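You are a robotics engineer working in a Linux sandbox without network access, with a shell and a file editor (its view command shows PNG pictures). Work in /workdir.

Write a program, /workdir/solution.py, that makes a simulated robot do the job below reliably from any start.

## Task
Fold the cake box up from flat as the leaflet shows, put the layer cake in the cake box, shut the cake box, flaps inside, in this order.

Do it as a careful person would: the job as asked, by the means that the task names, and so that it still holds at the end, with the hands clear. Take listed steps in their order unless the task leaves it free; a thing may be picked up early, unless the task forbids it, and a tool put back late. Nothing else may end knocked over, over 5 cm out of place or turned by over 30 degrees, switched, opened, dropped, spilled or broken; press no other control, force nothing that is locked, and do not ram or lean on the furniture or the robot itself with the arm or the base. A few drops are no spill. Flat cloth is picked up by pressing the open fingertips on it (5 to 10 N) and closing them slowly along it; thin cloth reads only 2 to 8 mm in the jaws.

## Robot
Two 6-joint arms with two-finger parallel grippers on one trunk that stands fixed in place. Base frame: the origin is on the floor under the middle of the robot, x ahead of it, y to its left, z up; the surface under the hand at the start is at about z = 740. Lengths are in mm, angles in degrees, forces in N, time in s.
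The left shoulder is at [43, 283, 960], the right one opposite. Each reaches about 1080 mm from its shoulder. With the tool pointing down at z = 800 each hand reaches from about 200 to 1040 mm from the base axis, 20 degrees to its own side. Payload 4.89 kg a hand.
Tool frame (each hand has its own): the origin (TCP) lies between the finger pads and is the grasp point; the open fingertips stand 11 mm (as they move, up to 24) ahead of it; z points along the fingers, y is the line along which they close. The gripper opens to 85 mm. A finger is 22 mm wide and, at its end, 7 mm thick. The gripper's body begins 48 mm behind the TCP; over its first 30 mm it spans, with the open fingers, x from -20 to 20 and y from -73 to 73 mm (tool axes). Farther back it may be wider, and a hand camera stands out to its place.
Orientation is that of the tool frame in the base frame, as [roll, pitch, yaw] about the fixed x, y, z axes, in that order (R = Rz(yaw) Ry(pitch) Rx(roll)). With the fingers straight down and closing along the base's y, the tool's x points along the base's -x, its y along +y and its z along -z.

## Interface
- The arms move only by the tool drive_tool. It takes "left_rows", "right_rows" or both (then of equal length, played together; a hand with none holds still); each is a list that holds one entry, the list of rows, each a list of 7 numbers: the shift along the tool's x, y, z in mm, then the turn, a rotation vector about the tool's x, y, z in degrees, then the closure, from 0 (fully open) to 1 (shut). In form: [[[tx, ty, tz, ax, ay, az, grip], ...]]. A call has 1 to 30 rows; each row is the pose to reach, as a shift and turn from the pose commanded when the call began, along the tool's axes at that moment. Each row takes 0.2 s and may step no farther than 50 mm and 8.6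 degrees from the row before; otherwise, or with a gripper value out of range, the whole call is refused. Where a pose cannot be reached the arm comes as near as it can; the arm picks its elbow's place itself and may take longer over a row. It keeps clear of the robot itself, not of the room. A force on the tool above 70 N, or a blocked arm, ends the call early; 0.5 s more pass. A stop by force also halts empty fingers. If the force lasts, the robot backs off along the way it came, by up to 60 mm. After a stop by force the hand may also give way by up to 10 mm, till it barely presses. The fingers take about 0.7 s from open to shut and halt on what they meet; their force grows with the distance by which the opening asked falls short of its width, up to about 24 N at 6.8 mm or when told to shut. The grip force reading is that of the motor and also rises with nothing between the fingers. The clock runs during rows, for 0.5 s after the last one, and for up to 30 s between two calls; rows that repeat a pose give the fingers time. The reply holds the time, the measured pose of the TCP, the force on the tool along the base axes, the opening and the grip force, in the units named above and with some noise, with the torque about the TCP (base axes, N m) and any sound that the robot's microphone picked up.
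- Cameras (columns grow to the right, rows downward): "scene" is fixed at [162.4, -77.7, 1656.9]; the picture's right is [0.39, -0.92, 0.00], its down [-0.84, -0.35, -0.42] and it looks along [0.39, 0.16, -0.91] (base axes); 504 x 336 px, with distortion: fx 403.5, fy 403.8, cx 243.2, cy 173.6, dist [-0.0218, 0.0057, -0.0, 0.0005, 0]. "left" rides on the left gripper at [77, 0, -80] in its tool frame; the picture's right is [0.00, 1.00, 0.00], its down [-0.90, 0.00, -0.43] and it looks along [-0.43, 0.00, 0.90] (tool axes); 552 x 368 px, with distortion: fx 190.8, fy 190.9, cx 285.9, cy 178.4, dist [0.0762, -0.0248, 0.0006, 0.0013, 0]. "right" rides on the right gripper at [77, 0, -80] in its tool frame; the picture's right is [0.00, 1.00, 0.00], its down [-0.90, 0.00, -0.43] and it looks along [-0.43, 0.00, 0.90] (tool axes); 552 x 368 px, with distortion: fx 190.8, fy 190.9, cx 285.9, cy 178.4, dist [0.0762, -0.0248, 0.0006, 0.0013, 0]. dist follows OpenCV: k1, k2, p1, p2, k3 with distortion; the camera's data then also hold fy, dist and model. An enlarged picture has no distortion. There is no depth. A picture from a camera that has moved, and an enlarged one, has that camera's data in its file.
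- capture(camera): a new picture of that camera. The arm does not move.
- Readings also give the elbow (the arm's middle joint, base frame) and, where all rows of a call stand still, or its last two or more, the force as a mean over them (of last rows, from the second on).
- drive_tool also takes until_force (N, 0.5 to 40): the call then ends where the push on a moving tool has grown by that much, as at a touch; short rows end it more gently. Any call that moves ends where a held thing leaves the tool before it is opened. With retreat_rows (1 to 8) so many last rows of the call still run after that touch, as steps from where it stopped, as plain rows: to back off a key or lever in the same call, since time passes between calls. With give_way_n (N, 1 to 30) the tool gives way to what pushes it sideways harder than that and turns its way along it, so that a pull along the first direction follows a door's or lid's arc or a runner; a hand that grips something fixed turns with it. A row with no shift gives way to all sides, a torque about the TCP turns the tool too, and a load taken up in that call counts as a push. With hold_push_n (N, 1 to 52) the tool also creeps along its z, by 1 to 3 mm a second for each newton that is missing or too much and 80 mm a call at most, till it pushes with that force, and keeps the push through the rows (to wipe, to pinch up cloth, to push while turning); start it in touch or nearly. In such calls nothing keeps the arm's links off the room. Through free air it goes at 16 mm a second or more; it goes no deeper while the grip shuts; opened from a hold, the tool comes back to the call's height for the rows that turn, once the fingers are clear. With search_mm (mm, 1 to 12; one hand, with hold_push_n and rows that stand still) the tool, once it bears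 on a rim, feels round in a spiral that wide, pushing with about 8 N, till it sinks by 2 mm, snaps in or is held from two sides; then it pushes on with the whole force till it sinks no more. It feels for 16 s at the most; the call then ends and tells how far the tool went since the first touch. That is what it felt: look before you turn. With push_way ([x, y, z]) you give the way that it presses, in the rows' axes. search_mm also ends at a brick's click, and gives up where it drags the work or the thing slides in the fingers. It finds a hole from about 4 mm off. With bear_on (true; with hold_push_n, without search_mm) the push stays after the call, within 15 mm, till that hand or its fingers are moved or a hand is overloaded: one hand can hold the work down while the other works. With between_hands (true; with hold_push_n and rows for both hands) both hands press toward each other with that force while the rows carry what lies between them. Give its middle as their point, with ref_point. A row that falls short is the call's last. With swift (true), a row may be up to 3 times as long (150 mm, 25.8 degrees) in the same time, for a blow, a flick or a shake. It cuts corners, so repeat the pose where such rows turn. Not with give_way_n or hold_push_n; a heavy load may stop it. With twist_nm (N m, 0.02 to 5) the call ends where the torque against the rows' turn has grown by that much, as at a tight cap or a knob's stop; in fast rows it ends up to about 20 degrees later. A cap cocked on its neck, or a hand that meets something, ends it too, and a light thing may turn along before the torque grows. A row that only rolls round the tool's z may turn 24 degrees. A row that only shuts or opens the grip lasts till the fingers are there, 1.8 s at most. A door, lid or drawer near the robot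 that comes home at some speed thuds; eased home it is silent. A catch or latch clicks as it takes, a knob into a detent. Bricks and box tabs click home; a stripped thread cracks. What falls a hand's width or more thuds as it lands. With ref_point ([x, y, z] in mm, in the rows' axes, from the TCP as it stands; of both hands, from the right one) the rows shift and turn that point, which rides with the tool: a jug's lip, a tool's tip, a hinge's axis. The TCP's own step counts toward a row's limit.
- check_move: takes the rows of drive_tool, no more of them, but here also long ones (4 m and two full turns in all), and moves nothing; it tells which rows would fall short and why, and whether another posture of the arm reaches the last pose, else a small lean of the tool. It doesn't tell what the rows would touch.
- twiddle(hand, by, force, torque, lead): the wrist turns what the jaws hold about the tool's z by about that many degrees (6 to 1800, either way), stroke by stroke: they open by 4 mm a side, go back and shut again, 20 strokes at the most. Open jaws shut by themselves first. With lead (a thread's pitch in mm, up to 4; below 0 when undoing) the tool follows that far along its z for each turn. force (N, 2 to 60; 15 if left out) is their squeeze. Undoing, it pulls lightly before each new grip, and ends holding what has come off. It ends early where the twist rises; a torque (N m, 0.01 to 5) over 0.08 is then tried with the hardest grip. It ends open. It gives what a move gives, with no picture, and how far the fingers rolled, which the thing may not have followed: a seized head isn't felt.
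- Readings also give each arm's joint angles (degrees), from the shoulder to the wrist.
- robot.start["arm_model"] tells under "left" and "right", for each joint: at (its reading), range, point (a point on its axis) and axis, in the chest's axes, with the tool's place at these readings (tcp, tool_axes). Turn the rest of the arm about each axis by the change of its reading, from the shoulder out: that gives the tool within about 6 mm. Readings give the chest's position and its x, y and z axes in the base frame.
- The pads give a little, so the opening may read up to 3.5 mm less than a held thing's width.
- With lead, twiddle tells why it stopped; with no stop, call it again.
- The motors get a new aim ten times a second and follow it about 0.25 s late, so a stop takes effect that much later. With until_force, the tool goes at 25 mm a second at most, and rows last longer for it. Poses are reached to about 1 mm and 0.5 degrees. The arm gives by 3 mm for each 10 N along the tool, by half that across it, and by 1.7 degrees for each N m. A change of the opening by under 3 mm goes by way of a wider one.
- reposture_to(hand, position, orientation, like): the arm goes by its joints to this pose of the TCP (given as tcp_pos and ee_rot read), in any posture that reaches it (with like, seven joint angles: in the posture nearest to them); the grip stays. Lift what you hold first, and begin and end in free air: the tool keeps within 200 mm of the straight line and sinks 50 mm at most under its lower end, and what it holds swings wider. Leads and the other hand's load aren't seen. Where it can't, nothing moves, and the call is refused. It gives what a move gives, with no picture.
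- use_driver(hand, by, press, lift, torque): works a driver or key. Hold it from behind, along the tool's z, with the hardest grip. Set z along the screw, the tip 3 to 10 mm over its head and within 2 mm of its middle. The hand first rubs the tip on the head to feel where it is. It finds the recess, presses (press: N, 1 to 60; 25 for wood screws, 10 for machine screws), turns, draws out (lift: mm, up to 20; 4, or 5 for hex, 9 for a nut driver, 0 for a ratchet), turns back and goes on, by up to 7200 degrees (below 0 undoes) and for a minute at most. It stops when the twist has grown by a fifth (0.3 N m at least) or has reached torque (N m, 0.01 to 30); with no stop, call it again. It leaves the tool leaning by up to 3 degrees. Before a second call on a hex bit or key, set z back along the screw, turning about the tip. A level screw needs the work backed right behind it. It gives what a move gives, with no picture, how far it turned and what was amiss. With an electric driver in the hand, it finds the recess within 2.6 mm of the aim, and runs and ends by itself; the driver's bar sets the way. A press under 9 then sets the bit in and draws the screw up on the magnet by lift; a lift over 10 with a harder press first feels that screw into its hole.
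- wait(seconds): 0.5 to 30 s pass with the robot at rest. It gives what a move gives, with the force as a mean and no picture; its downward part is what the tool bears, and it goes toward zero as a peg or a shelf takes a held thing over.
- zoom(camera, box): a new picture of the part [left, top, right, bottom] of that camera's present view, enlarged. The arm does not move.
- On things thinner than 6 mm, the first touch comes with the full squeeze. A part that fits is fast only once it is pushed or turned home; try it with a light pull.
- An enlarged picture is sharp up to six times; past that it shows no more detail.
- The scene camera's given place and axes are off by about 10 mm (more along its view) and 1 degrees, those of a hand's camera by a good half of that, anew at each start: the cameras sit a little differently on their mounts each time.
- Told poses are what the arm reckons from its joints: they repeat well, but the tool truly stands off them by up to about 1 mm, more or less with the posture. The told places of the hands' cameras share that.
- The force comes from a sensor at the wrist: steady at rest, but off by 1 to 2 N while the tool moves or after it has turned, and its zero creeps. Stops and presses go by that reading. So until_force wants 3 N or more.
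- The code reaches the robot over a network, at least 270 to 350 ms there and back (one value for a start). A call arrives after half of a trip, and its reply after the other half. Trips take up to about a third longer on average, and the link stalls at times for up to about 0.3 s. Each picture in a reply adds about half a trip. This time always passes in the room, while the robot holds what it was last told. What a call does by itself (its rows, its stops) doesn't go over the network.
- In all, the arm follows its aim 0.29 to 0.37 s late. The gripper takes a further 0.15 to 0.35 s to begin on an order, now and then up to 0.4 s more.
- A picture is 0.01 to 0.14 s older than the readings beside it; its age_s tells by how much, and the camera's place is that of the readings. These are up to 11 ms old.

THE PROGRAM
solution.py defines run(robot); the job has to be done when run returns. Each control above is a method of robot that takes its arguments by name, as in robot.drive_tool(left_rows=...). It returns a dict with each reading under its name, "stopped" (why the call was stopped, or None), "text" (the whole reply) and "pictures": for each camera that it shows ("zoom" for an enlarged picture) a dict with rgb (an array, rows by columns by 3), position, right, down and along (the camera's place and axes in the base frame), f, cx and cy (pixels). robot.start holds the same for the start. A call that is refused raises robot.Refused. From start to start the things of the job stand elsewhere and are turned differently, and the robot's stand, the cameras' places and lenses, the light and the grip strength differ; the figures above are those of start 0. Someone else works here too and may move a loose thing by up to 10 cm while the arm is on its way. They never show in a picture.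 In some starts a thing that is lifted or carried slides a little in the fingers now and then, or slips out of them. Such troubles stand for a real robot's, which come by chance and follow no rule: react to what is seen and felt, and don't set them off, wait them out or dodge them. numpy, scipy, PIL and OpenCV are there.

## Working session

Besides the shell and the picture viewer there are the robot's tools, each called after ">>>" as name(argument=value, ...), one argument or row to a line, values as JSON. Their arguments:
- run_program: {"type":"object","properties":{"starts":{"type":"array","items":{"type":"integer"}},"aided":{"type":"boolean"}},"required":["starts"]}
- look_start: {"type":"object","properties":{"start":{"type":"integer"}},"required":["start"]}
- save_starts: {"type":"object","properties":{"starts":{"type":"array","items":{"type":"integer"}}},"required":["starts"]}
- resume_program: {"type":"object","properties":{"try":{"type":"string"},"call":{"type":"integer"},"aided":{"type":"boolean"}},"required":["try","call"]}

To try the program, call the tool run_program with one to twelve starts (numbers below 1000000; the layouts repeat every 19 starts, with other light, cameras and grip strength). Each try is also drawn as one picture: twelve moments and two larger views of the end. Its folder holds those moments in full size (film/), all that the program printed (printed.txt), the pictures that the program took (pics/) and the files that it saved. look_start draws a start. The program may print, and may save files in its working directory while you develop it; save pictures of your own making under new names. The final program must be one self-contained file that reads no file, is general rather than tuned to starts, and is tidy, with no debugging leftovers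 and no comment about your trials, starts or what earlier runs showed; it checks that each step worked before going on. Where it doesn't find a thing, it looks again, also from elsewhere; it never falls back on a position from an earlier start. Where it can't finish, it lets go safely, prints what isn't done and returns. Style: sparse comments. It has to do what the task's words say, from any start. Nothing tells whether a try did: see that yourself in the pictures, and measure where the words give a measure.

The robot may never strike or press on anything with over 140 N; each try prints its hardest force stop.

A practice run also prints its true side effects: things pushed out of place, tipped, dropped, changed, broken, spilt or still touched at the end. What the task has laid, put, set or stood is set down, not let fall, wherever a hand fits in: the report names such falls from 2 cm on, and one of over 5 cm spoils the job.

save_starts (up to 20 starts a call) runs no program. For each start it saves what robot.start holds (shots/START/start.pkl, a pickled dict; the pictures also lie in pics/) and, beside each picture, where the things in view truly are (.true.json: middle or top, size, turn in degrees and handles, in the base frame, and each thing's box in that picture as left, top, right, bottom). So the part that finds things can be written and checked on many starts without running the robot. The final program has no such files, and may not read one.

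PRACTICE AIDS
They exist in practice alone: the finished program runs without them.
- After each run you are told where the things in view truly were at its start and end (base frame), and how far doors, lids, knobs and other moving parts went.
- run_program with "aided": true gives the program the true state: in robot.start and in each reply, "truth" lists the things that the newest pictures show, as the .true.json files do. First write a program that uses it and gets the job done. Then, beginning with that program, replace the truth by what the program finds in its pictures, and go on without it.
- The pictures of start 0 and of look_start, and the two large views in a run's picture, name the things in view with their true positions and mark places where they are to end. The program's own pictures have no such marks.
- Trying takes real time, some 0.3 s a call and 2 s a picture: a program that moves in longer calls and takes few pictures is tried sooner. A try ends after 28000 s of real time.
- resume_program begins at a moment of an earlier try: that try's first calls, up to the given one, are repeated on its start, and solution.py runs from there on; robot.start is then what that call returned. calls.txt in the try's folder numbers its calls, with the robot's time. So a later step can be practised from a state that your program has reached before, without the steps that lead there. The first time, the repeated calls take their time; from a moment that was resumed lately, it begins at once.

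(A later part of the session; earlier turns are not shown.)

View /workdir/runs/059_start1145/film.png

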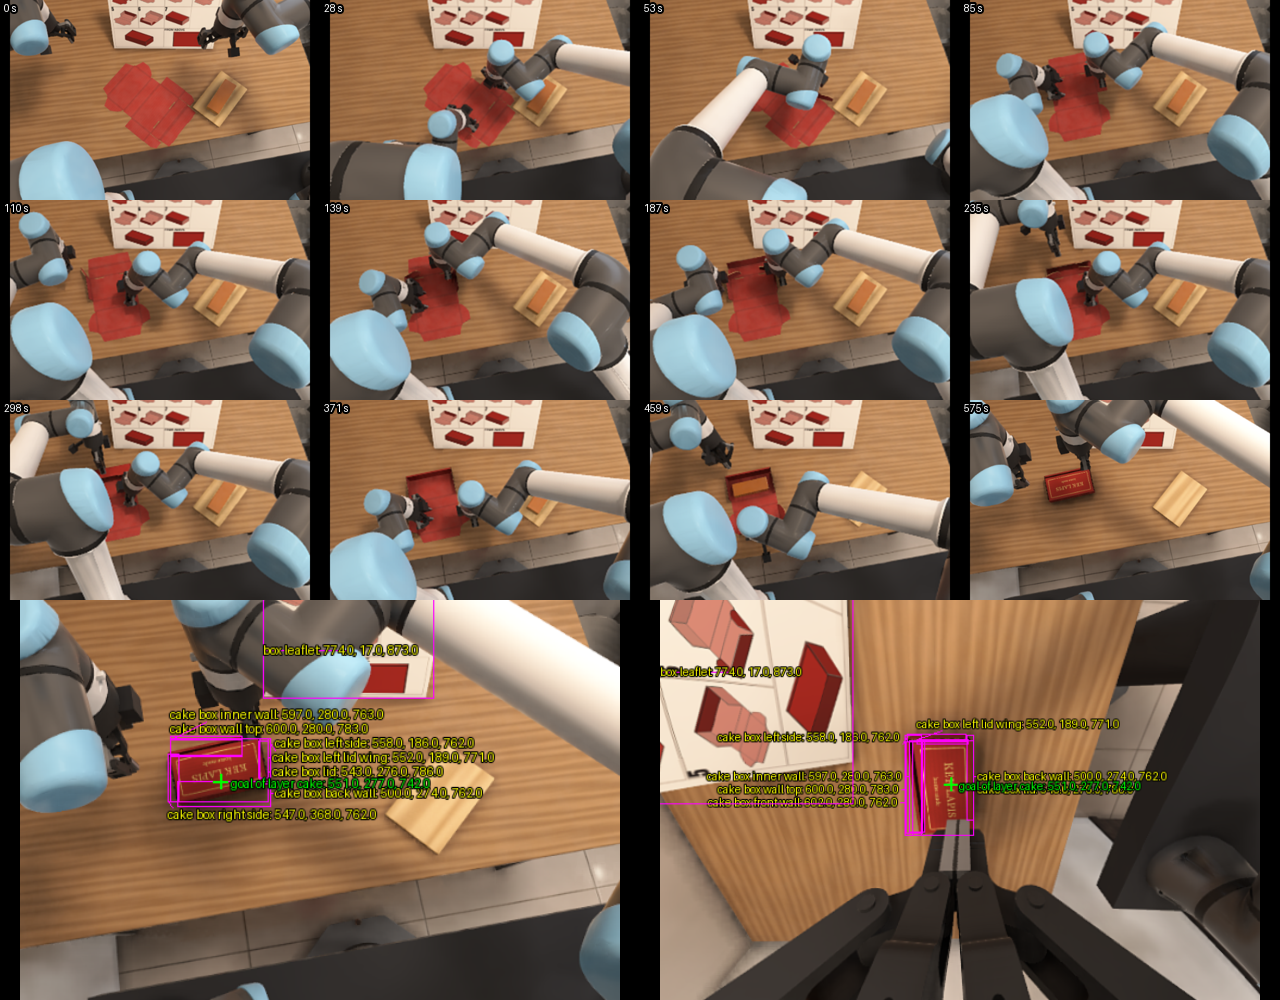

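```bash
cd /workdir; ls runs/059_start1145 runs/059_start1145/film runs/059_start1145/pics | head -80; cat runs/059_start1145/printed.txt; wc -l src/*.py; cat src/g_job.py
```

```text
runs/059_start1145:
calls.txt
film
film.png
pics
printed.txt
solution.py

runs/059_start1145/film:
00_0s.png
01_28s.png
02_53s.png
03_85s.png
04_110s.png
05_139s.png
06_187s.png
07_235s.png
08_298s.png
09_371s.png
10_459s.png
11_575s.png

runs/059_start1145/pics:
000_left.json
000_left.png
000_right.json
000_right.png
000_scene.json
000_scene.png
002_left.json
002_left.png
003_right.json
003_right.png
006_left.json
006_left.png
007_right.json
007_right.png
009_left.json
009_left.png
010_right.json
010_right.png
016_left.json
016_left.png
017_right.json
017_right.png
031_left.json
031_left.png
033_right.json
033_right.png
038_left.json
038_left.png
047_left.json
047_left.png
048_right.json
048_right.png
051_left.json
051_left.png
052_right.json
052_right.png
069_left.json
069_left.png
070_right.json
070_right.png
073_left.json
073_left.png
074_right.json
074_right.png
084_left.json
084_left.png
086_right.json
086_right.png
089_left.json
089_left.png
090_right.json
090_right.png
100_left.json
100_left.png
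101_right.json
101_right.png
105_left.json
The box is folded up and shut, with the cake in it.
   96 src/a_math.py
   71 src/b_card.py
  236 src/c_view.py
  165 src/d_arms.py
   79 src/e_poses.py
  141 src/f_room.py
  533 src/g_job.py
 1321 total


# ---- The job ----

SIDES, EARS, WINGS = ([(name, k) for k in (1, -1)] for name in ('side', 'ear', 'wing'))
LOOKOUT = 210
HIGH = 315
GRIP = 16
CARRY = 44
CAKE_Y = 9


class Eyes:
    """Knows where the box and the cake are, and how the creases stand."""

    def __init__(self, robot):
        self.robot, self.arms = robot, Arms(robot)
        self.seats = {camera: np.zeros(6) for camera in (*HANDS, 'scene')}
        self.place, self.angles, self.locked = None, {}, False
        self.cake, self.room, self.views = None, None, []

    @property
    def B(self):
        return on_table(*self.place)

    def angle(self, name):
        return self.angles.get(name, 0)

    def see(self, camera):
        return View(self.robot.capture(camera=camera)['pictures'][camera], camera, self.seats[camera])

    def look_from(self, spots, height):
        """spots: for each hand a point of the table and a heading."""
        with suppress(OutOfReach):
            self.arms.go({hand: self.arms.route(hand, overhead(hand, xy, height, heading), self.arms.opening[hand], height)
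                          for hand, (xy, heading) in spots.items()})
        self.arms.settle(*spots)
        return [self.see(hand) for hand in spots]

    def sweep(self):
        """Pictures of the whole table, pair after pair."""
        for x, y in ((480, 0), (760, 0), (480, 200), (480, -200)):
            yield self.look_from({hand: ((x, y + 170 * SIDE[hand]), 180) for hand in HANDS}, HIGH) + [self.see('scene')]

    def find_card(self, views):
        yaws = range(0, 360, 8) if not self.locked else self.place[2] + np.arange(-48, 49, 8)
        for views in chain([views], self.sweep()):
            score, place = max((search_card(view, self.angles, (600, 100), 500, yaws) for view in views), key=first)
            if score > .34:
                return place
        raise Failed('the box is nowhere to be seen')

    def survey(self):
        """Finds the flat blank, calibrates the hands' cameras on it and maps the table."""
        views = [View(picture, camera, self.seats[camera]) for camera, picture in self.robot.start['pictures'].items()]
        for _ in range(4):
            self.place = self.find_card(views)
            middle, views = apply(self.B, MIDDLE)[:2], []
            for left, right in (((130, 180), (-330, 205)), ((-20, 80), (-300, 250)), ((230, 140), (-30, 280))):
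                views += self.look_from({'left': (middle + (-10, left[0]), left[1]), 'right': (middle + (-10, right[0]), right[1])}, HIGH)
            place = search_card(views[2], {}, self.place, 120, self.place[2] + np.arange(-24, 25, 4))[1]
            fit = Fit(views, place, {}, calibrate=True)
            if fit.share > .75:
                self.place = fit.place
                self.seats.update(fit.seats)
                view = self.find_cake(views)
                self.room = Room(views, self.place, search_board(view, self.cake)[1])
                return
            views = views[-2:]
        raise Failed('the flat blank cannot be made out')

    def find_cake(self, views):
        for views in chain([views], self.sweep()):
            score, place, view = max(((*search_cake(view, (600, 0), 500, BOARD[2]), view) for view in views), key=first)
            if score > .55:
                self.cake = fit_cake(view, place, BOARD[2] + CAKE[2])[0]
                return view
        raise Failed('the cake is nowhere to be seen')

    def loose(self):
        return [name for name in self.angles if not (self.locked and name in LOCKED) and name != 'ridge']

    def fit(self, views, place, changed):
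        rough = Fit(views, place, self.angles, self.loose(), reaches=(12, 7, 4))
        angles = rough_angles(views, rough.place, rough.angles, changed)
        return Fit(views, rough.place, angles, {*self.loose(), *changed} & PANELS.keys(), reaches=(7, 4, 3, 2.5))

    def look(self, changed=()):
        """Both hands rise over the ends of the box and look at it."""
        for attempt in range(4):
            facing = self.place[2] if abs(wrap(self.place[2] - 90)) < 80 else 90
            middle, apart = apply(self.B, MIDDLE)[:2], (90 + 25 * attempt) * np.array([cosd(facing), sind(facing)])
            views = self.look_from({HAND[k]: (middle + k * apart, facing + outward(k)) for k in (1, -1)}, LOOKOUT if attempt < 2 else HIGH)
            fit = self.fit(views, self.place, changed)
            if fit.share < .75:
                places = [search_card(view, self.angles, self.place, 150, self.place[2] + np.arange(-40, 41, 8))[1] for view in views]
                fit = max([fit] + [self.fit(views, place, [*changed, *self.loose()]) for place in places], key=lambda fit: fit.share)
            if fit.share > .55:
                moved = np.linalg.norm(fit.place[:2] - self.place[:2])
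                self.place, self.angles, self.views = fit.place, fit.angles, views
                if moved < 40:
                    return
            elif attempt:
                self.place = self.find_card(views)
        raise Failed('the box cannot be made out')

    def glance(self, *hands):
        """Makes sure, from close by and just before a touch, that nobody has moved the box."""
        fit = Fit([self.see(hand) for hand in hands], self.place, self.angles, self.loose(), leeway=6, reaches=(10, 6, 3, 2.5))
        if fit.share < .45 or np.linalg.norm(fit.place[:2] - self.place[:2]) > 5:
            raise Failed('the box is no longer where it was')


class Job(Eyes):
    def __init__(self, robot):
        super().__init__(robot)
        self.doing, self.lack = 'finding the things', 0

    def placed(self, way):
        return [(self.B @ item[0], item[1]) if isinstance(item, tuple) else self.B @ item for item in way]

    def go(self, hand, way, **options):
        return self.arms.go({hand: self.placed(way)}, **options)

    def routes(self, targets):
        return {hand: self.arms.route(hand, self.B @ T, width, LOOKOUT) for hand, (T, width) in targets.items()}

    def push(self, hand):
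        """The force on a hand, in the box frame."""
        return self.arms.force(hand) @ self.B[:3, :3]

    def take_up(self, hand, start, hold, width=0, hover=65):
        """One hand holds the card down, and the other goes to the start of its stroke."""
        self.arms.travel(self.routes({OTHER[hand]: hold(hover), hand: (raised(start, hover), width)}))
        self.glance(*HANDS)
        self.go(OTHER[hand], [hold(5)])
        self.arms.settle(OTHER[hand])
        self.arms.bear(OTHER[hand], 25)
        self.go(hand, [start])
        self.arms.settle(hand)

    def tip_height(self, hand):
        return apply(self.arms.place(hand), [0, 0, TIP])[2] - TABLE

    def feel_edge(self, hand, finger, reach):
        """Feels the card's top and takes the fingertip out past its edge. Returns the height at which to slide back in:
        bearing lightly on the table, or just clear of it where the fingertip could trip on the table's rim."""
        for z in (.3, -1, -2.3):
            self.go(hand, [finger(reach - 25, z)] * 3)
            if self.push(hand)[2] > 1.5:
                break
        inland = self.room.support(self.B, [finger(reach, 0)[:3, 3]])
        z = self.tip_height(hand) - np.interp(inland, [-35, -25, 70, 80], [2.4, CARD - .2, CARD - .2, CARD + .5])
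        self.go(hand, [finger(reach - 25, 6), finger(reach + 5, 6), *[finger(reach + 5, z + 1.5)] * 2], step=15)
        return z - (self.tip_height(hand) - z - 1.5)

    def catch(self, hand, finger, reach, force, z):
        """Slides the fingertip in till it bears on the card's edge.
        Returns by how much the edge lay farther out than expected, and the distance aimed at."""
        out, d = (finger(1, 0) - finger(0, 0))[:3, 3], reach - 2.2
        way = [finger(reach + 5, z)] * 2
        for _ in range(7):
            self.go(hand, way + [finger(d, z)] * 3, step=4)
            way, push = [], self.push(hand) @ out
            if push > force:
                edge = (np.linalg.inv(self.B) @ self.arms.place(hand) - finger(0, 0))[:3, 3] @ out
                return np.clip(edge - reach + .5, -5, 2), d
            d -= np.clip(.3 * (force + 1.5 - push), .8, 2.2)
        raise Failed("the finger did not catch the card's edge")

    def lift_panel(self, hand, name, finger, hold, reach, force, top, back):
        """Folds a panel that has a free edge."""
        if self.angle(name) < 12:
            self.take_up(hand, finger(reach - 25, 8), hold)
            z = self.feel_edge(hand, finger, reach)
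            self.stroke(hand, finger, reach, *self.catch(hand, finger, reach, force, z), z, top, back)
        else:
            self.take_up(hand, finger(reach + 5, 8), hold)
            self.stroke(hand, finger, reach, 0, reach - 3, 1, top, back)

    def stroke(self, hand, finger, reach, off, d, z, top, back):
        """Leads a panel by its edge round its crease to top, and eases it back."""
        def arc(a):
            if a > 90:
                return finger(off + (reach - 7) * cosd(a) + .8 * sind(a), (reach - 7) * sind(a) - .8 * cosd(a) + z + 1.2)
            late = np.interp(a, [45, 90], [0, 1])
            radius = (d - off) * (1 - late) + reach * late
            return finger(off + radius * cosd(a) + .8 * sind(a) * late, radius * sind(a) - 7 * late + z + .4)
        self.go(hand, [arc(a) for a in (3, 7, 13, 22, 33, *np.linspace(45, top, int((top - 46) / 15) + 2), top, top)])
        self.go(hand, [arc(a) for a in np.linspace(top, back, 5)[1:]])

    # The walls

    def fold_side(self, k, hand, y=0, swing=0):
        self.lift_panel(hand, ('side', k), end_finger(k, 91, y), holder(-k, 55, y, 56, swing), 42, 7, 160, 60)
        self.angles.update({('side', k): 83, ('ear', k): -27})

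    def first_side(self):
        """A side that stands is the handle by which the box is then moved."""
        goal, _ = self.best_place(WALL_STAGE)
        for _, k, hand, y, swing in self.room.first_folds(self.place, goal):
            finger, hold = end_finger(k, 91, y), holder(-k, 55, y, 56, swing)
            ways = self.routes({OTHER[hand]: hold(0), hand: (finger(50, 0), 0)})
            ways[hand] += self.placed([finger(0, 35), finger(-35, 12)])
            if self.arms.clear_ways(ways):
                return self.fold_side(k, hand, y, swing)
        raise Failed('neither side of the blank is within reach')

    def best_place(self, stage):
        if stage is WALL_STAGE:
            goal, lack = self.room.work_place(self.place, [WALL_STAGE, LID_STAGE])
            if lack <= 0:
                return goal, lack
        return self.room.work_place(self.place, [stage])

    def slide(self, goal):
        """Leads the box over the table by a side that stands."""
        ends = [k for k in (1, -1) if self.angle(('side', k)) > 60]
        for _, k, hand, flip, path in self.room.slides(self.place, goal, self.angles, ends):
            grip, other = wall_grip(k, flip, 33 if self.locked else 12), OTHER[hand]
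            ways = self.routes({hand: (raised(grip, 60), 40)})
            ways[other] = self.arms.route(other, overhead(other, (400, 560 * SIDE[other]), HIGH, 180 - 45 * SIDE[other]), self.arms.opening[other], HIGH)
            way = list(path @ grip)
            if way and self.arms.clear_ways({**ways, hand: ways[hand] + way[::-2][::-1]}):
                break
        else:
            raise Failed('the box cannot be led to where both hands reach it')
        self.arms.travel(ways)
        self.glance(hand)
        self.go(hand, [grip])
        self.go(hand, [(grip, 0)])
        self.arms.go({hand: way}, step=22, twist=7)
        self.place = planar(path[-1])
        self.go(hand, [(grip, 30)])

    def fold_ear(self, k):
        hand = HAND[k]
        self.take_up(hand, ear_finger(k, -55), holder(-k, 50, 55, 50))
        self.go(hand, [ear_finger(k, a) for a in (-40, -25, -10, 5, 20, 34, 48, 62, 76, 90, 104, 118, 132, 145, 145, 145)], step=15)
        self.go(hand, [ear_finger(k, a) for a in (124, 102, 81, 60)])
        self.angles.update({('side', k): 77, ('ear', k): 75})

    def hook_inner(self):
        self.lift_panel('left', 'inner', front_finger(-96.5), holder(-1, 50, 55, 50), 41, 9.5, 158, 60)
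        self.angles.update(ridge=6, inner=76)

    def raise_front(self):
        finger = front_finger(-49.5)
        self.square_sides()
        self.take_up('left', finger(62, 8), holder(-1, 50, 55, 50))
        caught = self.catch('left', finger, 47.5, 8, 1) if self.angle('front') < 12 else (0, 44.5)
        self.stroke('left', finger, 47.5, *caught, 1, 86, 86)
        self.go('left', [finger(25, 46), finger(60, 50)], step=15)
        self.angles.update({'front': 43, **dict.fromkeys(SIDES, 77)})

    def square_sides(self):
        """Pushes both sides upright at once. Sides that lean out hold the ears so high that the inner wall jams on them."""
        fingers = {HAND[k]: end_finger(k, 91, 0) for k in (1, -1)}
        self.arms.travel(self.routes({hand: (finger(32, 85), 0) for hand, finger in fingers.items()}))
        self.glance(*HANDS)
        for way, step in (([(32, 28), (18, 28)], 30), ([(1, 28)] * 4, 5), ([(20, 28)], 7)):
            self.arms.go({hand: self.placed([finger(*stop) for stop in way]) for hand, finger in fingers.items()}, step=step)
        self.angles.update(dict.fromkeys(SIDES, 80))

    def roll_inner(self):
        """Stands the front wall up and rolls the inner wall over the ears."""
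        start, width = straddle(28, 75, 20, 22)
        self.take_up('left', start, holder(-1, 50, 55, 50), width)
        self.angles.update({'front': 50, 'inner': 79, **dict.fromkeys(EARS, 80)})
        self.go('left', [straddle(*stop) for stop in ((40, 83, 22, 20), (48, 90, 25, 17), (54, 99, 28, 15), (59, 106, 31, 9), (63, 107, 32, 0))], step=6, twist=3, smooth=True)
        self.go('left', [straddle(*stop) for stop in ((70, 107, 32), (78, 107, 29), (84, 109, 24), (89, 112, 20))], step=5, twist=3, smooth=True)
        roll = [straddle(90, inner, lean) for inner, lean in ((120, 18), (130, 15), (140, 11), (150, 7), (160, 3), (170, 0), (180, 0))]
        if not self.go('left', roll, step=2, smooth=True, until_force=35) or self.arms.width('left') > 17:
            raise Failed('the inner wall jammed on the ears')

    def lock_front(self):
        """Pinches the double wall lightly and presses its tabs into their slots."""
        self.square_sides()
        self.roll_inner()
        pinch = straddle(90, 180, 0)[0]
        self.go('left', [(pinch, 0)] * 3)
        pinch = shifted(pinch, [0, .5, 0])
        self.go('left', [(pinch, 9)])
        self.go('left', [(pinch, 6)])
        self.arms.go({'right': [raised(self.arms.aim['right'], 70), *self.placed([ridge_finger(70), ridge_finger(56)])]})
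        self.arms.settle('right')
        for z in (43, 37, 31, 26, 22, 18):
            self.go('right', [ridge_finger(z)] * 2)
            if 'click' in self.arms.state['text']:
                self.angles.update(LOCKED)
            if self.push('right')[2] > 46:
                break
        self.go('right', [ridge_finger(50), ridge_finger(90)])
        self.go('left', [(pinch, 30)])

    # The lid's flaps

    def crease_wing(self, k):
        self.lift_panel(HAND[k], ('wing', k), end_finger(k, 87.5, 150), holder(-k, 35, 113, 30), 34.8, 7, 88, 45)
        self.angles['wing', k] = 44

    def crease_flap(self):
        self.lift_panel('right', 'flap', rear_finger(183.6, -30), holder(1, 30, 113, 30), 34, 10.5, 145, 55)
        self.angles['flap'] = 72

    # The cake

    def sight_cake(self):
        """Brings the right hand close over the cake, wherever it lies by now. Returns the pose that grips it, and how high it lies."""
        self.look_from({'left': (apply(self.B, MIDDLE + (175, 0, 0)), self.place[2])}, LOOKOUT)
        for height in (LOOKOUT, 105, 105, 105, 105, 105):
            before, heading = self.cake, 240 + wrap(2 * (self.cake[2] - 240)) / 2
            self.arms.opening['right'] = 64 if self.in_box(self.cake, 40) else 85
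            view, = self.look_from({'right': (self.cake, heading)}, height)
            bottom = np.interp(self.room.grid.read(self.room.from_low, self.cake), [-15, 25], [BOARD[2], 1])
            score, place = search_cake(view, self.cake, 130, bottom)
            if score < .5:
                self.find_cake(self.look_from({'right': (self.cake, heading)}, HIGH))
                continue
            self.cake, share = fit_cake(view, place, bottom + CAKE[2])
            if height < LOOKOUT and share > .4 and np.linalg.norm((self.cake - before)[:2]) < 10:
                heading += wrap(2 * (self.cake[2] - heading)) / 2
                return on_table(*self.cake[:2], heading) @ cake_grip(0, 0, GRIP, 0), bottom
        raise Failed('the cake cannot be made out')

    def in_box(self, cake, leeway):
        x, y, _ = apply(np.linalg.inv(self.B), [*cake[:2], TABLE])
        return max(abs(x) / 1.7, abs(y - CAKE_Y), abs(wrap(2 * (cake[2] - self.place[2]))) / 2) < leeway

    def cake_is_in(self):
        score, place = max((search_cake(view, self.place, 40, 1) for view in self.views), key=first)
        if score > .5:
            self.cake = place
        return score > .5 and self.in_box(self.cake, 8)

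    def put_cake(self):
        grip, bottom = self.sight_cake()
        if not self.arms.go({'right': [grip]}, step=5, until_force=7):
            raise Failed('a finger landed on the cake')
        self.arms.go({'right': [(grip, CAKE[1] - 3)]})
        try:
            if self.arms.width('right') < CAKE[1] - 1.5:
                raise Failed('the fingers missed the cake')
            self.carry_cake(np.linalg.inv(self.B) @ grip, GRIP - bottom)
        finally:
            self.set_cake_down()

    def carry_cake(self, grip, rise):
        """Carries the cake low, over the lid that lies flat, and in through the open back of the box. rise: the fingertips over its bottom."""
        x, y, heading = planar(grip)
        out = np.sign(x) * max(abs(x), 200)
        round_side = [(out, y, CARRY, heading), (out, 88, CARRY, 180)] if y < 70 or abs(x) > 170 else []
        to_lid = [(x, y, CARRY, heading), *round_side, (0, 88, CARRY, 180), (0, 80, 28, 180)]
        for way in [to_lid, [(0, CAKE_Y, 28, 180)]][int(self.in_box(self.cake, 40)):]:
            self.glance('left')
            if not self.go('right', [cake_grip(x, y, z + rise, heading) for x, y, z, heading in way], step=25, twist=6, carrying=True):
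                self.arms.opening['right'] = 85
                raise Failed('the cake slipped out of the fingers')

    def set_cake_down(self):
        if self.arms.opening['right'] < CAKE[1]:
            self.arms.resync('right')
            T = self.arms.aim['right']
            self.arms.go({'right': [raised(T, TABLE + 3 + tips(CAKE[1]) - T[2, 3])]}, step=2, until_force=4, carrying=True)
        self.cake = planar(self.arms.place('right'))
        self.arms.go({'right': [(self.arms.aim['right'], max(self.arms.width('right'), CAKE[1]) + 9)]})

    # The lid

    def crease_lid(self):
        """Stands the back wall up and bends the lid over it, so that both creases give from then on."""
        finger = rear_finger(49.6, -30)
        self.take_up('right', finger(162, 8), ridge_holder)
        self.go('right', [finger(142.4, 8)], step=10)
        off, d = self.catch('right', finger, 134.8, 6, 1) if self.angle('back') < 8 else (0, 128)
        off = min(off, 0)

        def arc(a):
            radius = np.interp(a, [10, 45], [d - off, 133.8])
            return finger(off + radius * cosd(a) + np.interp(a, [45, 90], [0, .8]), radius * sind(a) + 1.2 - np.interp(a, [60, 90], [0, 7.5]))

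        def over(lid):
            y, height = lid_point(92, lid, 83, -.8)
            return finger(y + off - 49.6, height)
        self.go('right', [arc(a) for a in (1, 2.5, 5, 9, 14, 20, 27, 34, 42, 50, 58, 66, 78, 90)])
        self.go('right', [over(lid) for lid in (8, 18, 28, 38, 47, 47)], step=12)
        self.go('left', [ridge_holder(10), shifted(ridge_holder(20)[0], [60, 0, 0])])
        self.go('right', [over(lid) for lid in (54, 61, 68, 68, 68)], step=12)
        self.go('right', [over(50), over(28), over(0), arc(70), finger(110, 110)])
        self.angles.update({'back': 38, 'lid': 35, **dict.fromkeys(WINGS, 36)})

    def stand_back(self):
        """Pushes the back wall upright at its top, for a soft lid only bends when it is pushed at its far end."""
        finger = rear_finger(49.6, -30)
        y, z = lid_point(self.angle('back'), self.angle('lid'), 92, 0)
        self.take_up('right', finger(max(y, 90) - 24, max(z - 86, 4)), ridge_holder)
        self.go('right', [finger(42 * cosd(a) + .8, 42 * sind(a) + 2) for a in (45, 55, 65, 75, 84, 92, 92, 92)], step=9)
        self.go('right', [finger(25, 38), finger(95, 38)], step=15)
        self.angles.update(back=47)

    def guide(self, way, step):
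        self.arms.go({HAND[k]: self.placed([lid_guide(k, *stop) for stop in way]) for k in (1, -1)}, step=step)

    def tuck_lid(self):
        """Lowers the lid with its wings pressed in. The fingers keep the back wall leaning, so that the flap comes down behind the front wall."""
        rest = np.array([self.angle('back'), self.angle('lid')])
        gap = 25 + 30 * max(-cosd(self.lid_slope()), 0)
        starts = {HAND[k]: lid_guide(k, *rest, 62, 62, .6, -gap) for k in (1, -1)}
        self.arms.travel(self.routes({hand: (raised(T, 70), width) for hand, (T, width) in starts.items()}))
        self.glance(*HANDS)
        self.guide([(*rest, 62, 62, .6, -gap)], 25)
        self.arms.settle(*HANDS)
        steep = [*rest + np.array([.58, .42]) * max(self.lid_slope() - 80, 0), 68]
        self.guide([(*steep, 62, .6)] * 2, 12)
        self.guide([(*steep, 56, .8), (*steep, 49, .95), *[(*steep, 41)] * 2], 8)
        self.guide([(*stop, 41) for stop in np.linspace(steep, (52, 95, 47.5), 5)[[1, 2, 3, 4, 4, 4]]], 8)
        if sum(self.push(hand)[2] for hand in HANDS) > 9:
            raise Failed('a wing met the side instead of entering')
        self.guide([(52, 95, 47.5, 57)] * 2, 4)
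        self.guide([(52, 106, 48, 58), *[(52, 118, 48, 58)] * 3], 4)
        self.guide([(52, 118, 48, 58, 1, -15)], 4)
        self.angles.update({'back': 47, 'lid': 120, **dict.fromkeys(WINGS, 88)})

    def push_home(self):
        """Pushes the back wall upright while the other hand stops the box and keeps the lid down."""
        finger = rear_finger(49.6, -3, -20)
        edge = lambda a, slack=0: finger(42 * cosd(a) + .8 + slack, 42 * sind(a) - 10)
        now = min(self.angle('back') - 10, 70)
        self.arms.travel(self.routes({'left': lid_stop(65), 'right': (raised(edge(now, 6), 65), 0)}))
        self.glance(*HANDS)
        self.arms.go({'left': self.placed([lid_stop(15), lid_stop(0)]), 'right': self.placed([edge(now, 6)])}, step=15)
        self.arms.settle('right')
        self.go('right', [edge(a) for a in np.linspace(now, 88, 8)] + [edge(88, -3)] * 3, step=4)
        for slack in (-4.5, -6, -7.5, -9, -10.5):
            if self.push('right')[1] > 9:
                break
            self.go('right', [edge(88, slack)] * 3)
        self.robot.wait(seconds=25)  # lets the creases set
        self.go('right', [edge(88, 2), edge(88, 16)], step=5)
        self.go('left', [shifted(lid_stop(15)[0], [0, -4, 0])], step=5)
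        self.angles.update(back=88, lid=92, flap=86)

    def lid_slope(self):
        return 180 - self.angle('back') - self.angle('lid')

    def tucked(self):
        flap_tip = apply(folded(np.eye(4), self.angles)['flap'], [0, 217.6, 0])
        return self.lid_slope() < 22 and min(map(self.angle, WINGS)) > 75 and flap_tip[1] > -49

    def shut_box(self):
        lid = ['back', 'lid', 'flap', *WINGS]
        self.raise_flaps()
        self.achieve('creasing the lid', lambda: self.angle('back') > 12 and self.angle('lid') > 16, self.crease_lid, lid[:2], LID_STAGE)
        self.achieve('raising the back wall', self.above('back', 33), self.stand_back, lid[:2])
        self.achieve('tucking the flaps in', self.tucked, self.tuck_lid, lid)
        self.achieve('pushing the lid home', lambda: self.tucked() and self.angle('back') > 81 and self.lid_slope() < 6, self.push_home, lid)

    # The order of the work

    def above(self, name, angle):
        return lambda: self.angle(name) > angle

    def achieve(self, what, done, action, creases=(), stage=None):
        """Acts and looks till the step is seen to be done."""
        self.doing = what
        for _ in range(5):
            if done():
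                return
            try:
                if stage and self.room.lack(self.B, stage)[0] > max(self.lack, 0) + 5:
                    self.settle_at(stage)
                action()
            except Failed as trouble:
                print(f'{what}: {trouble}')
                self.let_go()
            self.look(creases)
        if not done():
            raise Failed('it did not work in five attempts')

    def settle_at(self, stage):
        goal, least = self.best_place(stage)
        for attempt in range(4):
            self.slide(goal)
            self.look()
            lack = self.room.lack(self.B, stage)[0]
            arrived = np.abs(self.place - goal)[:2].max() < 6 and abs(wrap(self.place - goal)[2]) < 3
            if arrived or attempt and lack < max(least, 0) + 3:
                self.lack = max(least, lack)
                return
        raise Failed('the box did not get to where both hands reach it')

    def let_go(self):
        """Opens the fingers a little, where they are."""
        for hand in HANDS:
            self.arms.resync(hand)
        with suppress(Failed):
            self.arms.go({hand: [(self.arms.aim[hand], min(self.arms.width(hand) + 8, 85))] for hand in HANDS})

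    def withdraw(self):
        with suppress(Failed):
            self.arms.go({hand: self.arms.route(hand, self.arms.aim[hand], self.arms.opening[hand], HIGH)[:2] for hand in HANDS})

    def fold_box(self):
        self.achieve('folding up a side', lambda: max(map(self.angle, SIDES)) > 60, self.first_side, SIDES)
        for k in (1, -1):
            self.achieve('folding up the sides', self.above(('side', k), 60), lambda: self.fold_side(k, HAND[k]), [('side', k)], WALL_STAGE)
        for k in (1, -1):
            self.achieve('folding the ears in', self.above(('ear', k), 55), lambda: self.fold_ear(k), [('ear', k)], WALL_STAGE)
        self.achieve('creasing the inner wall', self.above('inner', 50), self.hook_inner, ['inner'], WALL_STAGE)
        self.achieve('raising the front wall', self.above('front', 22), self.raise_front, ['front'], WALL_STAGE)
        self.achieve('locking the front wall', self.above('front', 80), self.lock_front, ['front'], WALL_STAGE)
        self.locked = True
        self.angles.update(LOCKED)
        self.raise_flaps()

    def raise_flaps(self):
        for k in (1, -1):
            self.achieve("creasing the lid's wings", self.above(('wing', k), 33), lambda: self.crease_wing(k), [('wing', k)], LID_STAGE)
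        self.achieve("creasing the lid's flap", self.above('flap', 50), self.crease_flap, ['flap'], LID_STAGE)


def run(robot):
    job = Job(robot)
    try:
        job.survey()
        job.fold_box()
        job.achieve('putting the cake in', job.cake_is_in, job.put_cake, stage=LID_STAGE)
        job.shut_box()
        print('The box is folded up and shut, with the cake in it.')
    except (Failed, robot.Refused) as trouble:
        print(f'Not done: {job.doing} and what comes after it ({trouble}).')
        job.let_go()
    job.withdraw()
```

```bash
cd /workdir; ls runs/059_start1145/pics/*.png | tail -8; ls runs/059_start1140/pics/*.png | tail -4; cat dev/mont.py; cat src/e_poses.py; cat src/b_card.py; cat src/d_arms.py
```

```text
runs/059_start1145/pics/320_left.png
runs/059_start1145/pics/321_right.png
runs/059_start1145/pics/331_left.png
runs/059_start1145/pics/332_right.png
runs/059_start1145/pics/335_left.png
runs/059_start1145/pics/336_right.png
runs/059_start1145/pics/349_left.png
runs/059_start1145/pics/350_right.png
runs/059_start1140/pics/364_left.png
runs/059_start1140/pics/365_right.png
runs/059_start1140/pics/378_left.png
runs/059_start1140/pics/379_right.png
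import sys,glob,cv2,numpy as np,os
# mont.py cols scale files...
cols=int(sys.argv[1]); sc=float(sys.argv[2]); fs=sys.argv[3:]
ims=[]
for f in fs:
    im=cv2.imread(f); im=cv2.resize(im,(int(504*sc),int(336*sc)),interpolation=cv2.INTER_AREA if sc<1 else cv2.INTER_CUBIC)
    cv2.putText(im,os.path.basename(f)[:-4],(4,14),0,.5,(255,255,0),1,cv2.LINE_AA); ims.append(im)
while len(ims)%cols: ims.append(ims[0]*0)
cv2.imwrite('/workdir/pics/m.png',np.vstack([np.hstack(ims[i:i+cols]) for i in range(0,len(ims),cols)]))

# ---- Tool poses in the box frame. k = 1 or -1 names an end of the box. ----

def tool(point, heading, offset, lean=(0, 0)):
    """The tool's own point offset lies at point, its x runs along heading, and the wrist leans along x and y."""
    R = axes([*-np.tan(np.radians(lean)), -1], [cosd(heading), sind(heading), 0])
    return pose(R, np.asarray(point, float) - R @ offset)


def outward(k):
    return 90 - 90 * k


def holder(k, x, y, width, swing=0):
    """Two open fingertips on the card, the wrist leaning out of the other hand's way."""
    heading = outward(k) + swing
    lean = 20 * np.array([cosd(heading), sind(heading)])
    return lambda z: (tool((k * x, y, z), heading, (11, 0, tips(width)), lean), width)


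def ridge_holder(z):
    """The shut fingers on the front wall, leaning away from the lid and the other arm."""
    return tool((55, -50, 44 + z), 90, (5, 0, TIP), (12, -22)), 0


def lid_stop(z):
    """One fingertip before the front wall, and one as a ceiling for the lid to slide under."""
    return tool((8, 6, 43.3 + z), 0, (11, -30, tips(60)), (20, -10)), 60


# A shut finger whose narrow face stands d outside of a crease, at height z.
def end_finger(k, crease, y):
    return lambda d, z: tool((k * (crease + d), y, z), outward(k), (-11, 0, TIP))


def front_finger(crease):
    return lambda d, z: tool((15, crease - d, z), 90, (11, 0, TIP))


def rear_finger(crease, x, lean=0):
    return lambda d, z: tool((x, crease + d, z), 90, (-11, 0, TIP), (lean, 0))


def ear_finger(k, a):
    """The shut fingertip rolls on the ear's outer face, corner after corner, so that it does not drag the side along."""
    corner, radius = ((-11, 7), 46) if a < 34 else ((-7, 13), 39) if a < 90 else ((7, 13), 25)
    x, y = [94, -47.4] - radius * np.array([sind(a), cosd(a)]) - corner + .8 * np.array([cosd(a), -sind(a)])
    return tool((k * x, y, np.interp(a, [0, 90], [7, 14])), outward(k), (0, 0, TIP))


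def straddle(front, inner, lean, slack=0):
    """One finger behind the front wall and one on the inner wall, for these angles of the two."""
    way = lambda a: np.array([-cosd(a), sind(a)])
    foot, across = np.array([-49.5, .8]), way(180 - lean)
    top = foot + 42.2 * way(front)
    ridge = top + 4.8 * way(front + np.interp(inner, [85, 160, 180], [8, 25, 55]))
    touch = ridge + 25 * way(front + inner) + (.8 + 7 * max(0, sind(180 - front - inner - lean))) * way(front + inner - 90)
    normal = way(front + 90)
    width = slack + max(((touch - foot) @ normal + .8) / (across @ normal), (touch - ridge) @ across + .8, (touch - top) @ across + .8)
    return tool((20, *touch), 0, (0, -width / 2, tips(width)), (0, -lean)), width


def ridge_finger(z):
    return tool((-52, -48 + max(0, 46 - z) / 4, z), 180, (11, 0, TIP), (-20, 0)), 0


def lid_guide(k, back, lid, along, x, slant=1, below=-.8):
    """An open hand at one end of the lid: the inner finger on the lid, the outer one beside the wing."""
    point = (k * x, *lid_point(back, lid, along, below))
    return tool(point, 90 - 28 * slant * k, (-11, -25 * k, tips(50)), (15 * slant * k, 0)), 50


def cake_grip(x, y, z, heading=180):
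    return tool((x, y, z), heading, (0, 0, tips(CAKE[1])))


def wall_grip(k, flip, z=12):
    return tool((k * 92.5, 0, z), 90 * flip, (0, 0, TIP))


# ---- The card. Box frame: x along the long side, y toward the lid, z up from the table. ----

def mirrored(half):
    return half + [(-x, y) for x, y in half[::-1]]


def card_panels():
    """name: (parent, point on the crease, axis of the crease, outline as it lies flat)"""
    across = lambda parent, y, half: (parent, (0, y), (np.sign(y), 0, 0), mirrored(half))
    panels = {
        'base': (None, None, None, mirrored([(91, -49.5), (91, 49.6)])),
        'front': across('base', -49.5, [(91.5, -49.5), (91.5, -91.7)]),
        'ridge': across('front', -91.7, [(88.5, -91.7), (88.2, -96.5)]),
        'inner': across('ridge', -96.5, [(88.2, -96.5), (85.5, -137.5), (66.3, -137.5), (66, -139.4), (33, -139.4), (32.7, -137.5)]),
        'back': across('base', 49.6, [(91.3, 49.6), (91.3, 91.6)]),
        'lid': across('back', 91.6, [(87.5, 91.6), (87.5, 183.6)]),
        'flap': across('lid', 183.6, [(82.3, 183.6), (70.5, 217.6)]),
    }
    side = [(91, -47.4), (133, -47.4), (133, 47.1), (91, 47.1)]
    ear = [(93, -47.4), (93, -103), (121.5, -103), (131.7, -83), (131.7, -47.4)]
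    wing = [(87.5, 96.2), (93, 97.3), (100, 101), (107, 108), (112, 115.5), (117, 124.5), (122.3, 135.5), (122.3, 164.5), (87.5, 178.7)]
    for k in (1, -1):
        flip = lambda outline: [(k * x, y) for x, y in outline]
        panels['side', k] = ('base', (91 * k, 0), (0, -k, 0), flip(side))
        panels['ear', k] = (('side', k), (0, -47.4), (-1, 0, 0), flip(ear))
        panels['wing', k] = ('lid', (87.5 * k, 0), (0, -k, 0), flip(wing))
    return panels


def edge_points(outline, spacing):
    """Points along an outline, with the direction of the edge at each."""
    outline = np.array(outline, float)
    points, ways = [], []
    for a, b in zip(outline, np.roll(outline, -1, 0)):
        length = np.linalg.norm(b - a)
        n = int(length / spacing)
        points += [a + (b - a) * (i + .5) / n for i in range(n)]
        ways += [(b - a) / length] * n
    return np.pad(points, ((0, 0), (0, 1))), np.pad(ways, ((0, 0), (0, 1)))


PANELS = card_panels()
CORNERS = {name: np.pad(np.array(p[3], float), ((0, 0), (0, 1))) for name, p in PANELS.items()}
EDGES = {name: edge_points(p[3], 4) for name, p in PANELS.items()}


def folded(B, angles):
    """The pose of each panel, for a box at B with its creases at these angles."""
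    poses = {}
    for name, (parent, point, axis, _) in PANELS.items():
        if parent is None:
            poses[name] = shifted(B, [0, 0, .8])
        elif angles.get(name):
            R, p = turn(axis, angles[name]), np.array([*point, 0])
            poses[name] = poses[parent] @ pose(R, p - R @ p)
        else:
            poses[name] = poses[parent]
    return poses


def card_shape(B, angles):
    return [apply(T, CORNERS[name]) for name, T in folded(B, angles).items()]


def lid_point(back, lid, along, below):
    """(y, z) of a point so far along the lid from its crease and so far under it."""
    slope = 180 - back - lid
    return (49.6 + 42 * cosd(back) - along * cosd(slope) - below * sind(slope),
            .8 + 42 * sind(back) + along * sind(slope) - below * cosd(slope))


# ---- The arms ----

SHOULDER = {'left': np.array([60, 420.0]), 'right': np.array([60, -420.0])}
SIDE = {'left': 1, 'right': -1}
HAND = {1: 'left', -1: 'right'}
OTHER = {'left': 'right', 'right': 'left'}
TIP = 23.8


def tips(width):
    """How far the fingertips stand ahead of the TCP at this opening."""
    return TIP + 57.15 * (np.sqrt(1 - (width / 114.3 - .106) ** 2) - .994)


def arm_posture(hand, T):
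    """The wrist's distance from the shoulder's axis, the stretch of the arm and the roll of its last joint."""
    wrist = T[..., :3, 3] - 242 * T[..., :3, 2]
    way = wrist[..., :2] - SHOULDER[hand]
    radius = np.maximum(np.linalg.norm(way, axis=-1), 135)
    plane = bearing(way) + SIDE[hand] * np.degrees(np.arcsin(134 / radius))
    tilt = np.arctan2(T[..., 0, 2] * cosd(plane) + T[..., 1, 2] * sind(plane), -T[..., 2, 2])
    stretch = np.hypot(np.sqrt(radius ** 2 - 134 ** 2) - 100 * np.cos(tilt), wrist[..., 2] - 960 - 100 * np.sin(tilt))
    return radius, stretch, wrap(bearing(T[..., 0]) - plane - 180)


def strain(hand, T):
    """By about how many mm a tool pose is out of easy reach; below zero it has room to spare."""
    radius, stretch, roll = arm_posture(hand, T)
    other = np.linalg.norm(T[..., :2, 3] - SHOULDER[OTHER[hand]], axis=-1)
    shelf = np.where(T[..., 2, 3] < TABLE + 90, 190 + 58 * np.abs(T[..., 0, 1]) - T[..., 0, 3], -99)
    return np.maximum.reduce([stretch - 805, 300 - radius, 280 - other, 2 * (np.abs(roll) - 162), shelf])


def within_reach(hand, T):
    """T, drawn toward the shoulder or away from it as far as the arm needs."""
    for _ in range(3):
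        radius, stretch, _ = arm_posture(hand, T)
        way = (apply(T, [0, 0, -242])[:2] - SHOULDER[hand]) / radius
        T = shifted(T, [*way * (max(310 - radius, 0) - max(stretch - 808, 0)), 0])
    return T


def overhead(hand, xy, height, heading):
    """The tool pointing down over xy, or as near to that as is easily reached."""
    return within_reach(hand, pose(axes(-UP, [cosd(heading), sind(heading), 0]), [max(xy[0], 270), xy[1], TABLE + height]))


class Arms:
    """Keeps track of the commanded poses and turns lists of poses into rows."""

    def __init__(self, robot):
        self.robot, self.state = robot, robot.start
        self.aim = {hand: self.place(hand) for hand in HANDS}
        self.trust = {hand: 2 for hand in HANDS}
        self.zero = {hand: np.array(self.state[hand + '_force']) for hand in HANDS}
        self.opening = {hand: min(self.width(hand), 85) for hand in HANDS}

    def place(self, hand):
        return pose(Rotation.from_euler('xyz', self.state[hand + '_ee_rot'], degrees=True).as_matrix(), self.state[hand + '_tcp_pos'])

    def width(self, hand):
        return self.state[hand + '_grip_width']

    def force(self, hand):
        return np.array(self.state[hand + '_force']) - self.zero[hand]

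    def settle(self, *hands):
        """The hands stand in free air: zero their force and check the commanded pose against the measured one."""
        for hand in hands:
            self.zero[hand] = np.array(self.state[hand + '_force'])
            if np.linalg.norm(self.place(hand)[:3, 3] - self.aim[hand][:3, 3]) > 2:
                self.trust[hand] = 0
            self.aim[hand] = blend(self.aim[hand], self.place(hand), 1 / (1 + self.trust[hand]))
            self.trust[hand] = min(self.trust[hand] + 1, 6)

    def resync(self, hand):
        T = self.place(hand)
        give = T[:3, :3] @ (T[:3, :3].T @ self.force(hand) * [.15, .15, .3])
        self.aim[hand], self.trust[hand] = shifted(T, -give), 0

    def rows(self, paths):
        rows = {}
        for hand, path in paths.items():
            rows[hand + '_rows'], last = [[]], np.zeros(3)
            for T, width in path:
                v = rotvec(self.aim[hand], T)
                last = min(v, v - 360 * v / (np.linalg.norm(v) + 1e-9), key=lambda v: np.linalg.norm(v - last)) if v.any() else v
                shift = (np.linalg.inv(self.aim[hand]) @ T)[:3, 3]
                rows[hand + '_rows'][0].append([float(x) for x in (*shift, *last, np.clip(1 - width / 85, 0, 1))])
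        return rows

    def paths(self, ways, step, twist, smooth=False):
        """ways: for each hand a list of poses or (pose, opening). The lists run in step."""
        stops = {}
        for hand, way in ways.items():
            stops[hand] = [(self.aim[hand], self.opening[hand])]
            for item in way + way[-1:] * (max(map(len, ways.values())) - len(way)):
                stops[hand].append(item if isinstance(item, tuple) else (item, stops[hand][-1][1]))
        paths = {hand: [] for hand in ways}
        for legs in zip(*[zip(way, way[1:]) for way in stops.values()]):
            sizes = [max(np.linalg.norm((B - A)[:3, 3]) / step, np.linalg.norm(rotvec(A, B)) / twist) for (A, _), (B, _) in legs]
            n = max(1, int(np.ceil(max(sizes) - 1e-6)))
            for hand, ((A, a), (B, b)) in zip(ways, legs):
                paths[hand] += [(blend(A, B, i / n), a + (b - a) * i / n if smooth else b) for i in range(1, n + 1)]
        return paths

    def go(self, ways, step=40, twist=8, smooth=False, carrying=False, **options):
        """Returns False if the move ended early, at the touch asked for or because the load left the hand."""
        paths = self.paths(ways, step, twist, smooth)
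        while any(paths.values()):
            self.state = self.robot.drive_tool(**self.rows({hand: path[:30] for hand, path in paths.items()}), **options)
            why, short = self.state['stopped'] or '', 'out of reach' in self.state['text']
            row = re.search(r'row (\d+)', why)
            done = int(row.group(1)) if row else 30
            for hand, path in paths.items():
                self.aim[hand], self.opening[hand] = path[:done][-1]
                if why or short or 'hold_push_n' in options:
                    self.resync(hand)
            if 'held thing' in why and not carrying:
                paths = self.paths({hand: path[done - 1:] for hand, path in paths.items()}, step, twist)
            elif why and ('held thing' in why or 'until_force' in options):
                return False
            elif why or short:
                raise Failed(why) if why else OutOfReach('a pose was out of reach')
            else:
                paths = {hand: path[30:] for hand, path in paths.items()}
        return True

    def route(self, hand, T, width, height):
        """Up to that height, across and down to T, turning the way that keeps the last joint in its range."""
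        now, level = self.aim[hand], max(TABLE + height, self.aim[hand][2, 3], T[2, 3])
        A, B = (within_reach(hand, raised(P, level - P[2, 3])) for P in (now, T))
        plain = wrap(bearing(B[:, 0]) - bearing(A[:, 0]))
        roll = arm_posture(hand, B)[2] - arm_posture(hand, A)[2]
        half = turn(UP, (plain + 360 * np.round((roll - plain) / 360)) / 2)
        middle = blend(pose(half @ A[:3, :3], A[:3, 3]), pose(half.T @ B[:3, :3], B[:3, 3]), .5)
        return [raised(now, np.clip(TABLE + 110 - now[2, 3], 0, 70)), A, (within_reach(hand, middle), width), B, T]

    def can(self, ways):
        paths = self.paths(ways, 150, 60)
        if max(map(len, paths.values())) > 30:
            paths = self.paths(ways, 900, 170)
        return 'fall short' not in self.robot.check_move(**self.rows(paths))['text']

    def clear_ways(self, routes):
        """The routes run together if they can, else one after the other; None if neither works."""
        for late in (None, *routes):
            ways = {hand: [self.aim[hand]] * len(routes[OTHER[hand]]) + way if hand == late else way for hand, way in routes.items()}
            if self.can(ways):
                return ways

    def travel(self, routes):
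        ways = self.clear_ways(routes)
        if not ways:
            raise OutOfReach('the hands cannot get there')
        self.go(ways)

    def bear(self, hand, force):
        """Presses straight down, and goes on pressing while the other hand works."""
        down = [float(v) for v in -self.aim[hand][2, :3]]
        self.go({hand: [self.aim[hand]] * 5}, hold_push_n=float(np.clip(force + self.zero[hand][2], 1, 52)), bear_on=True, push_way=down)
        if self.force(hand)[2] < force / 2:
            raise Failed('the holding finger found nothing to press on')
```

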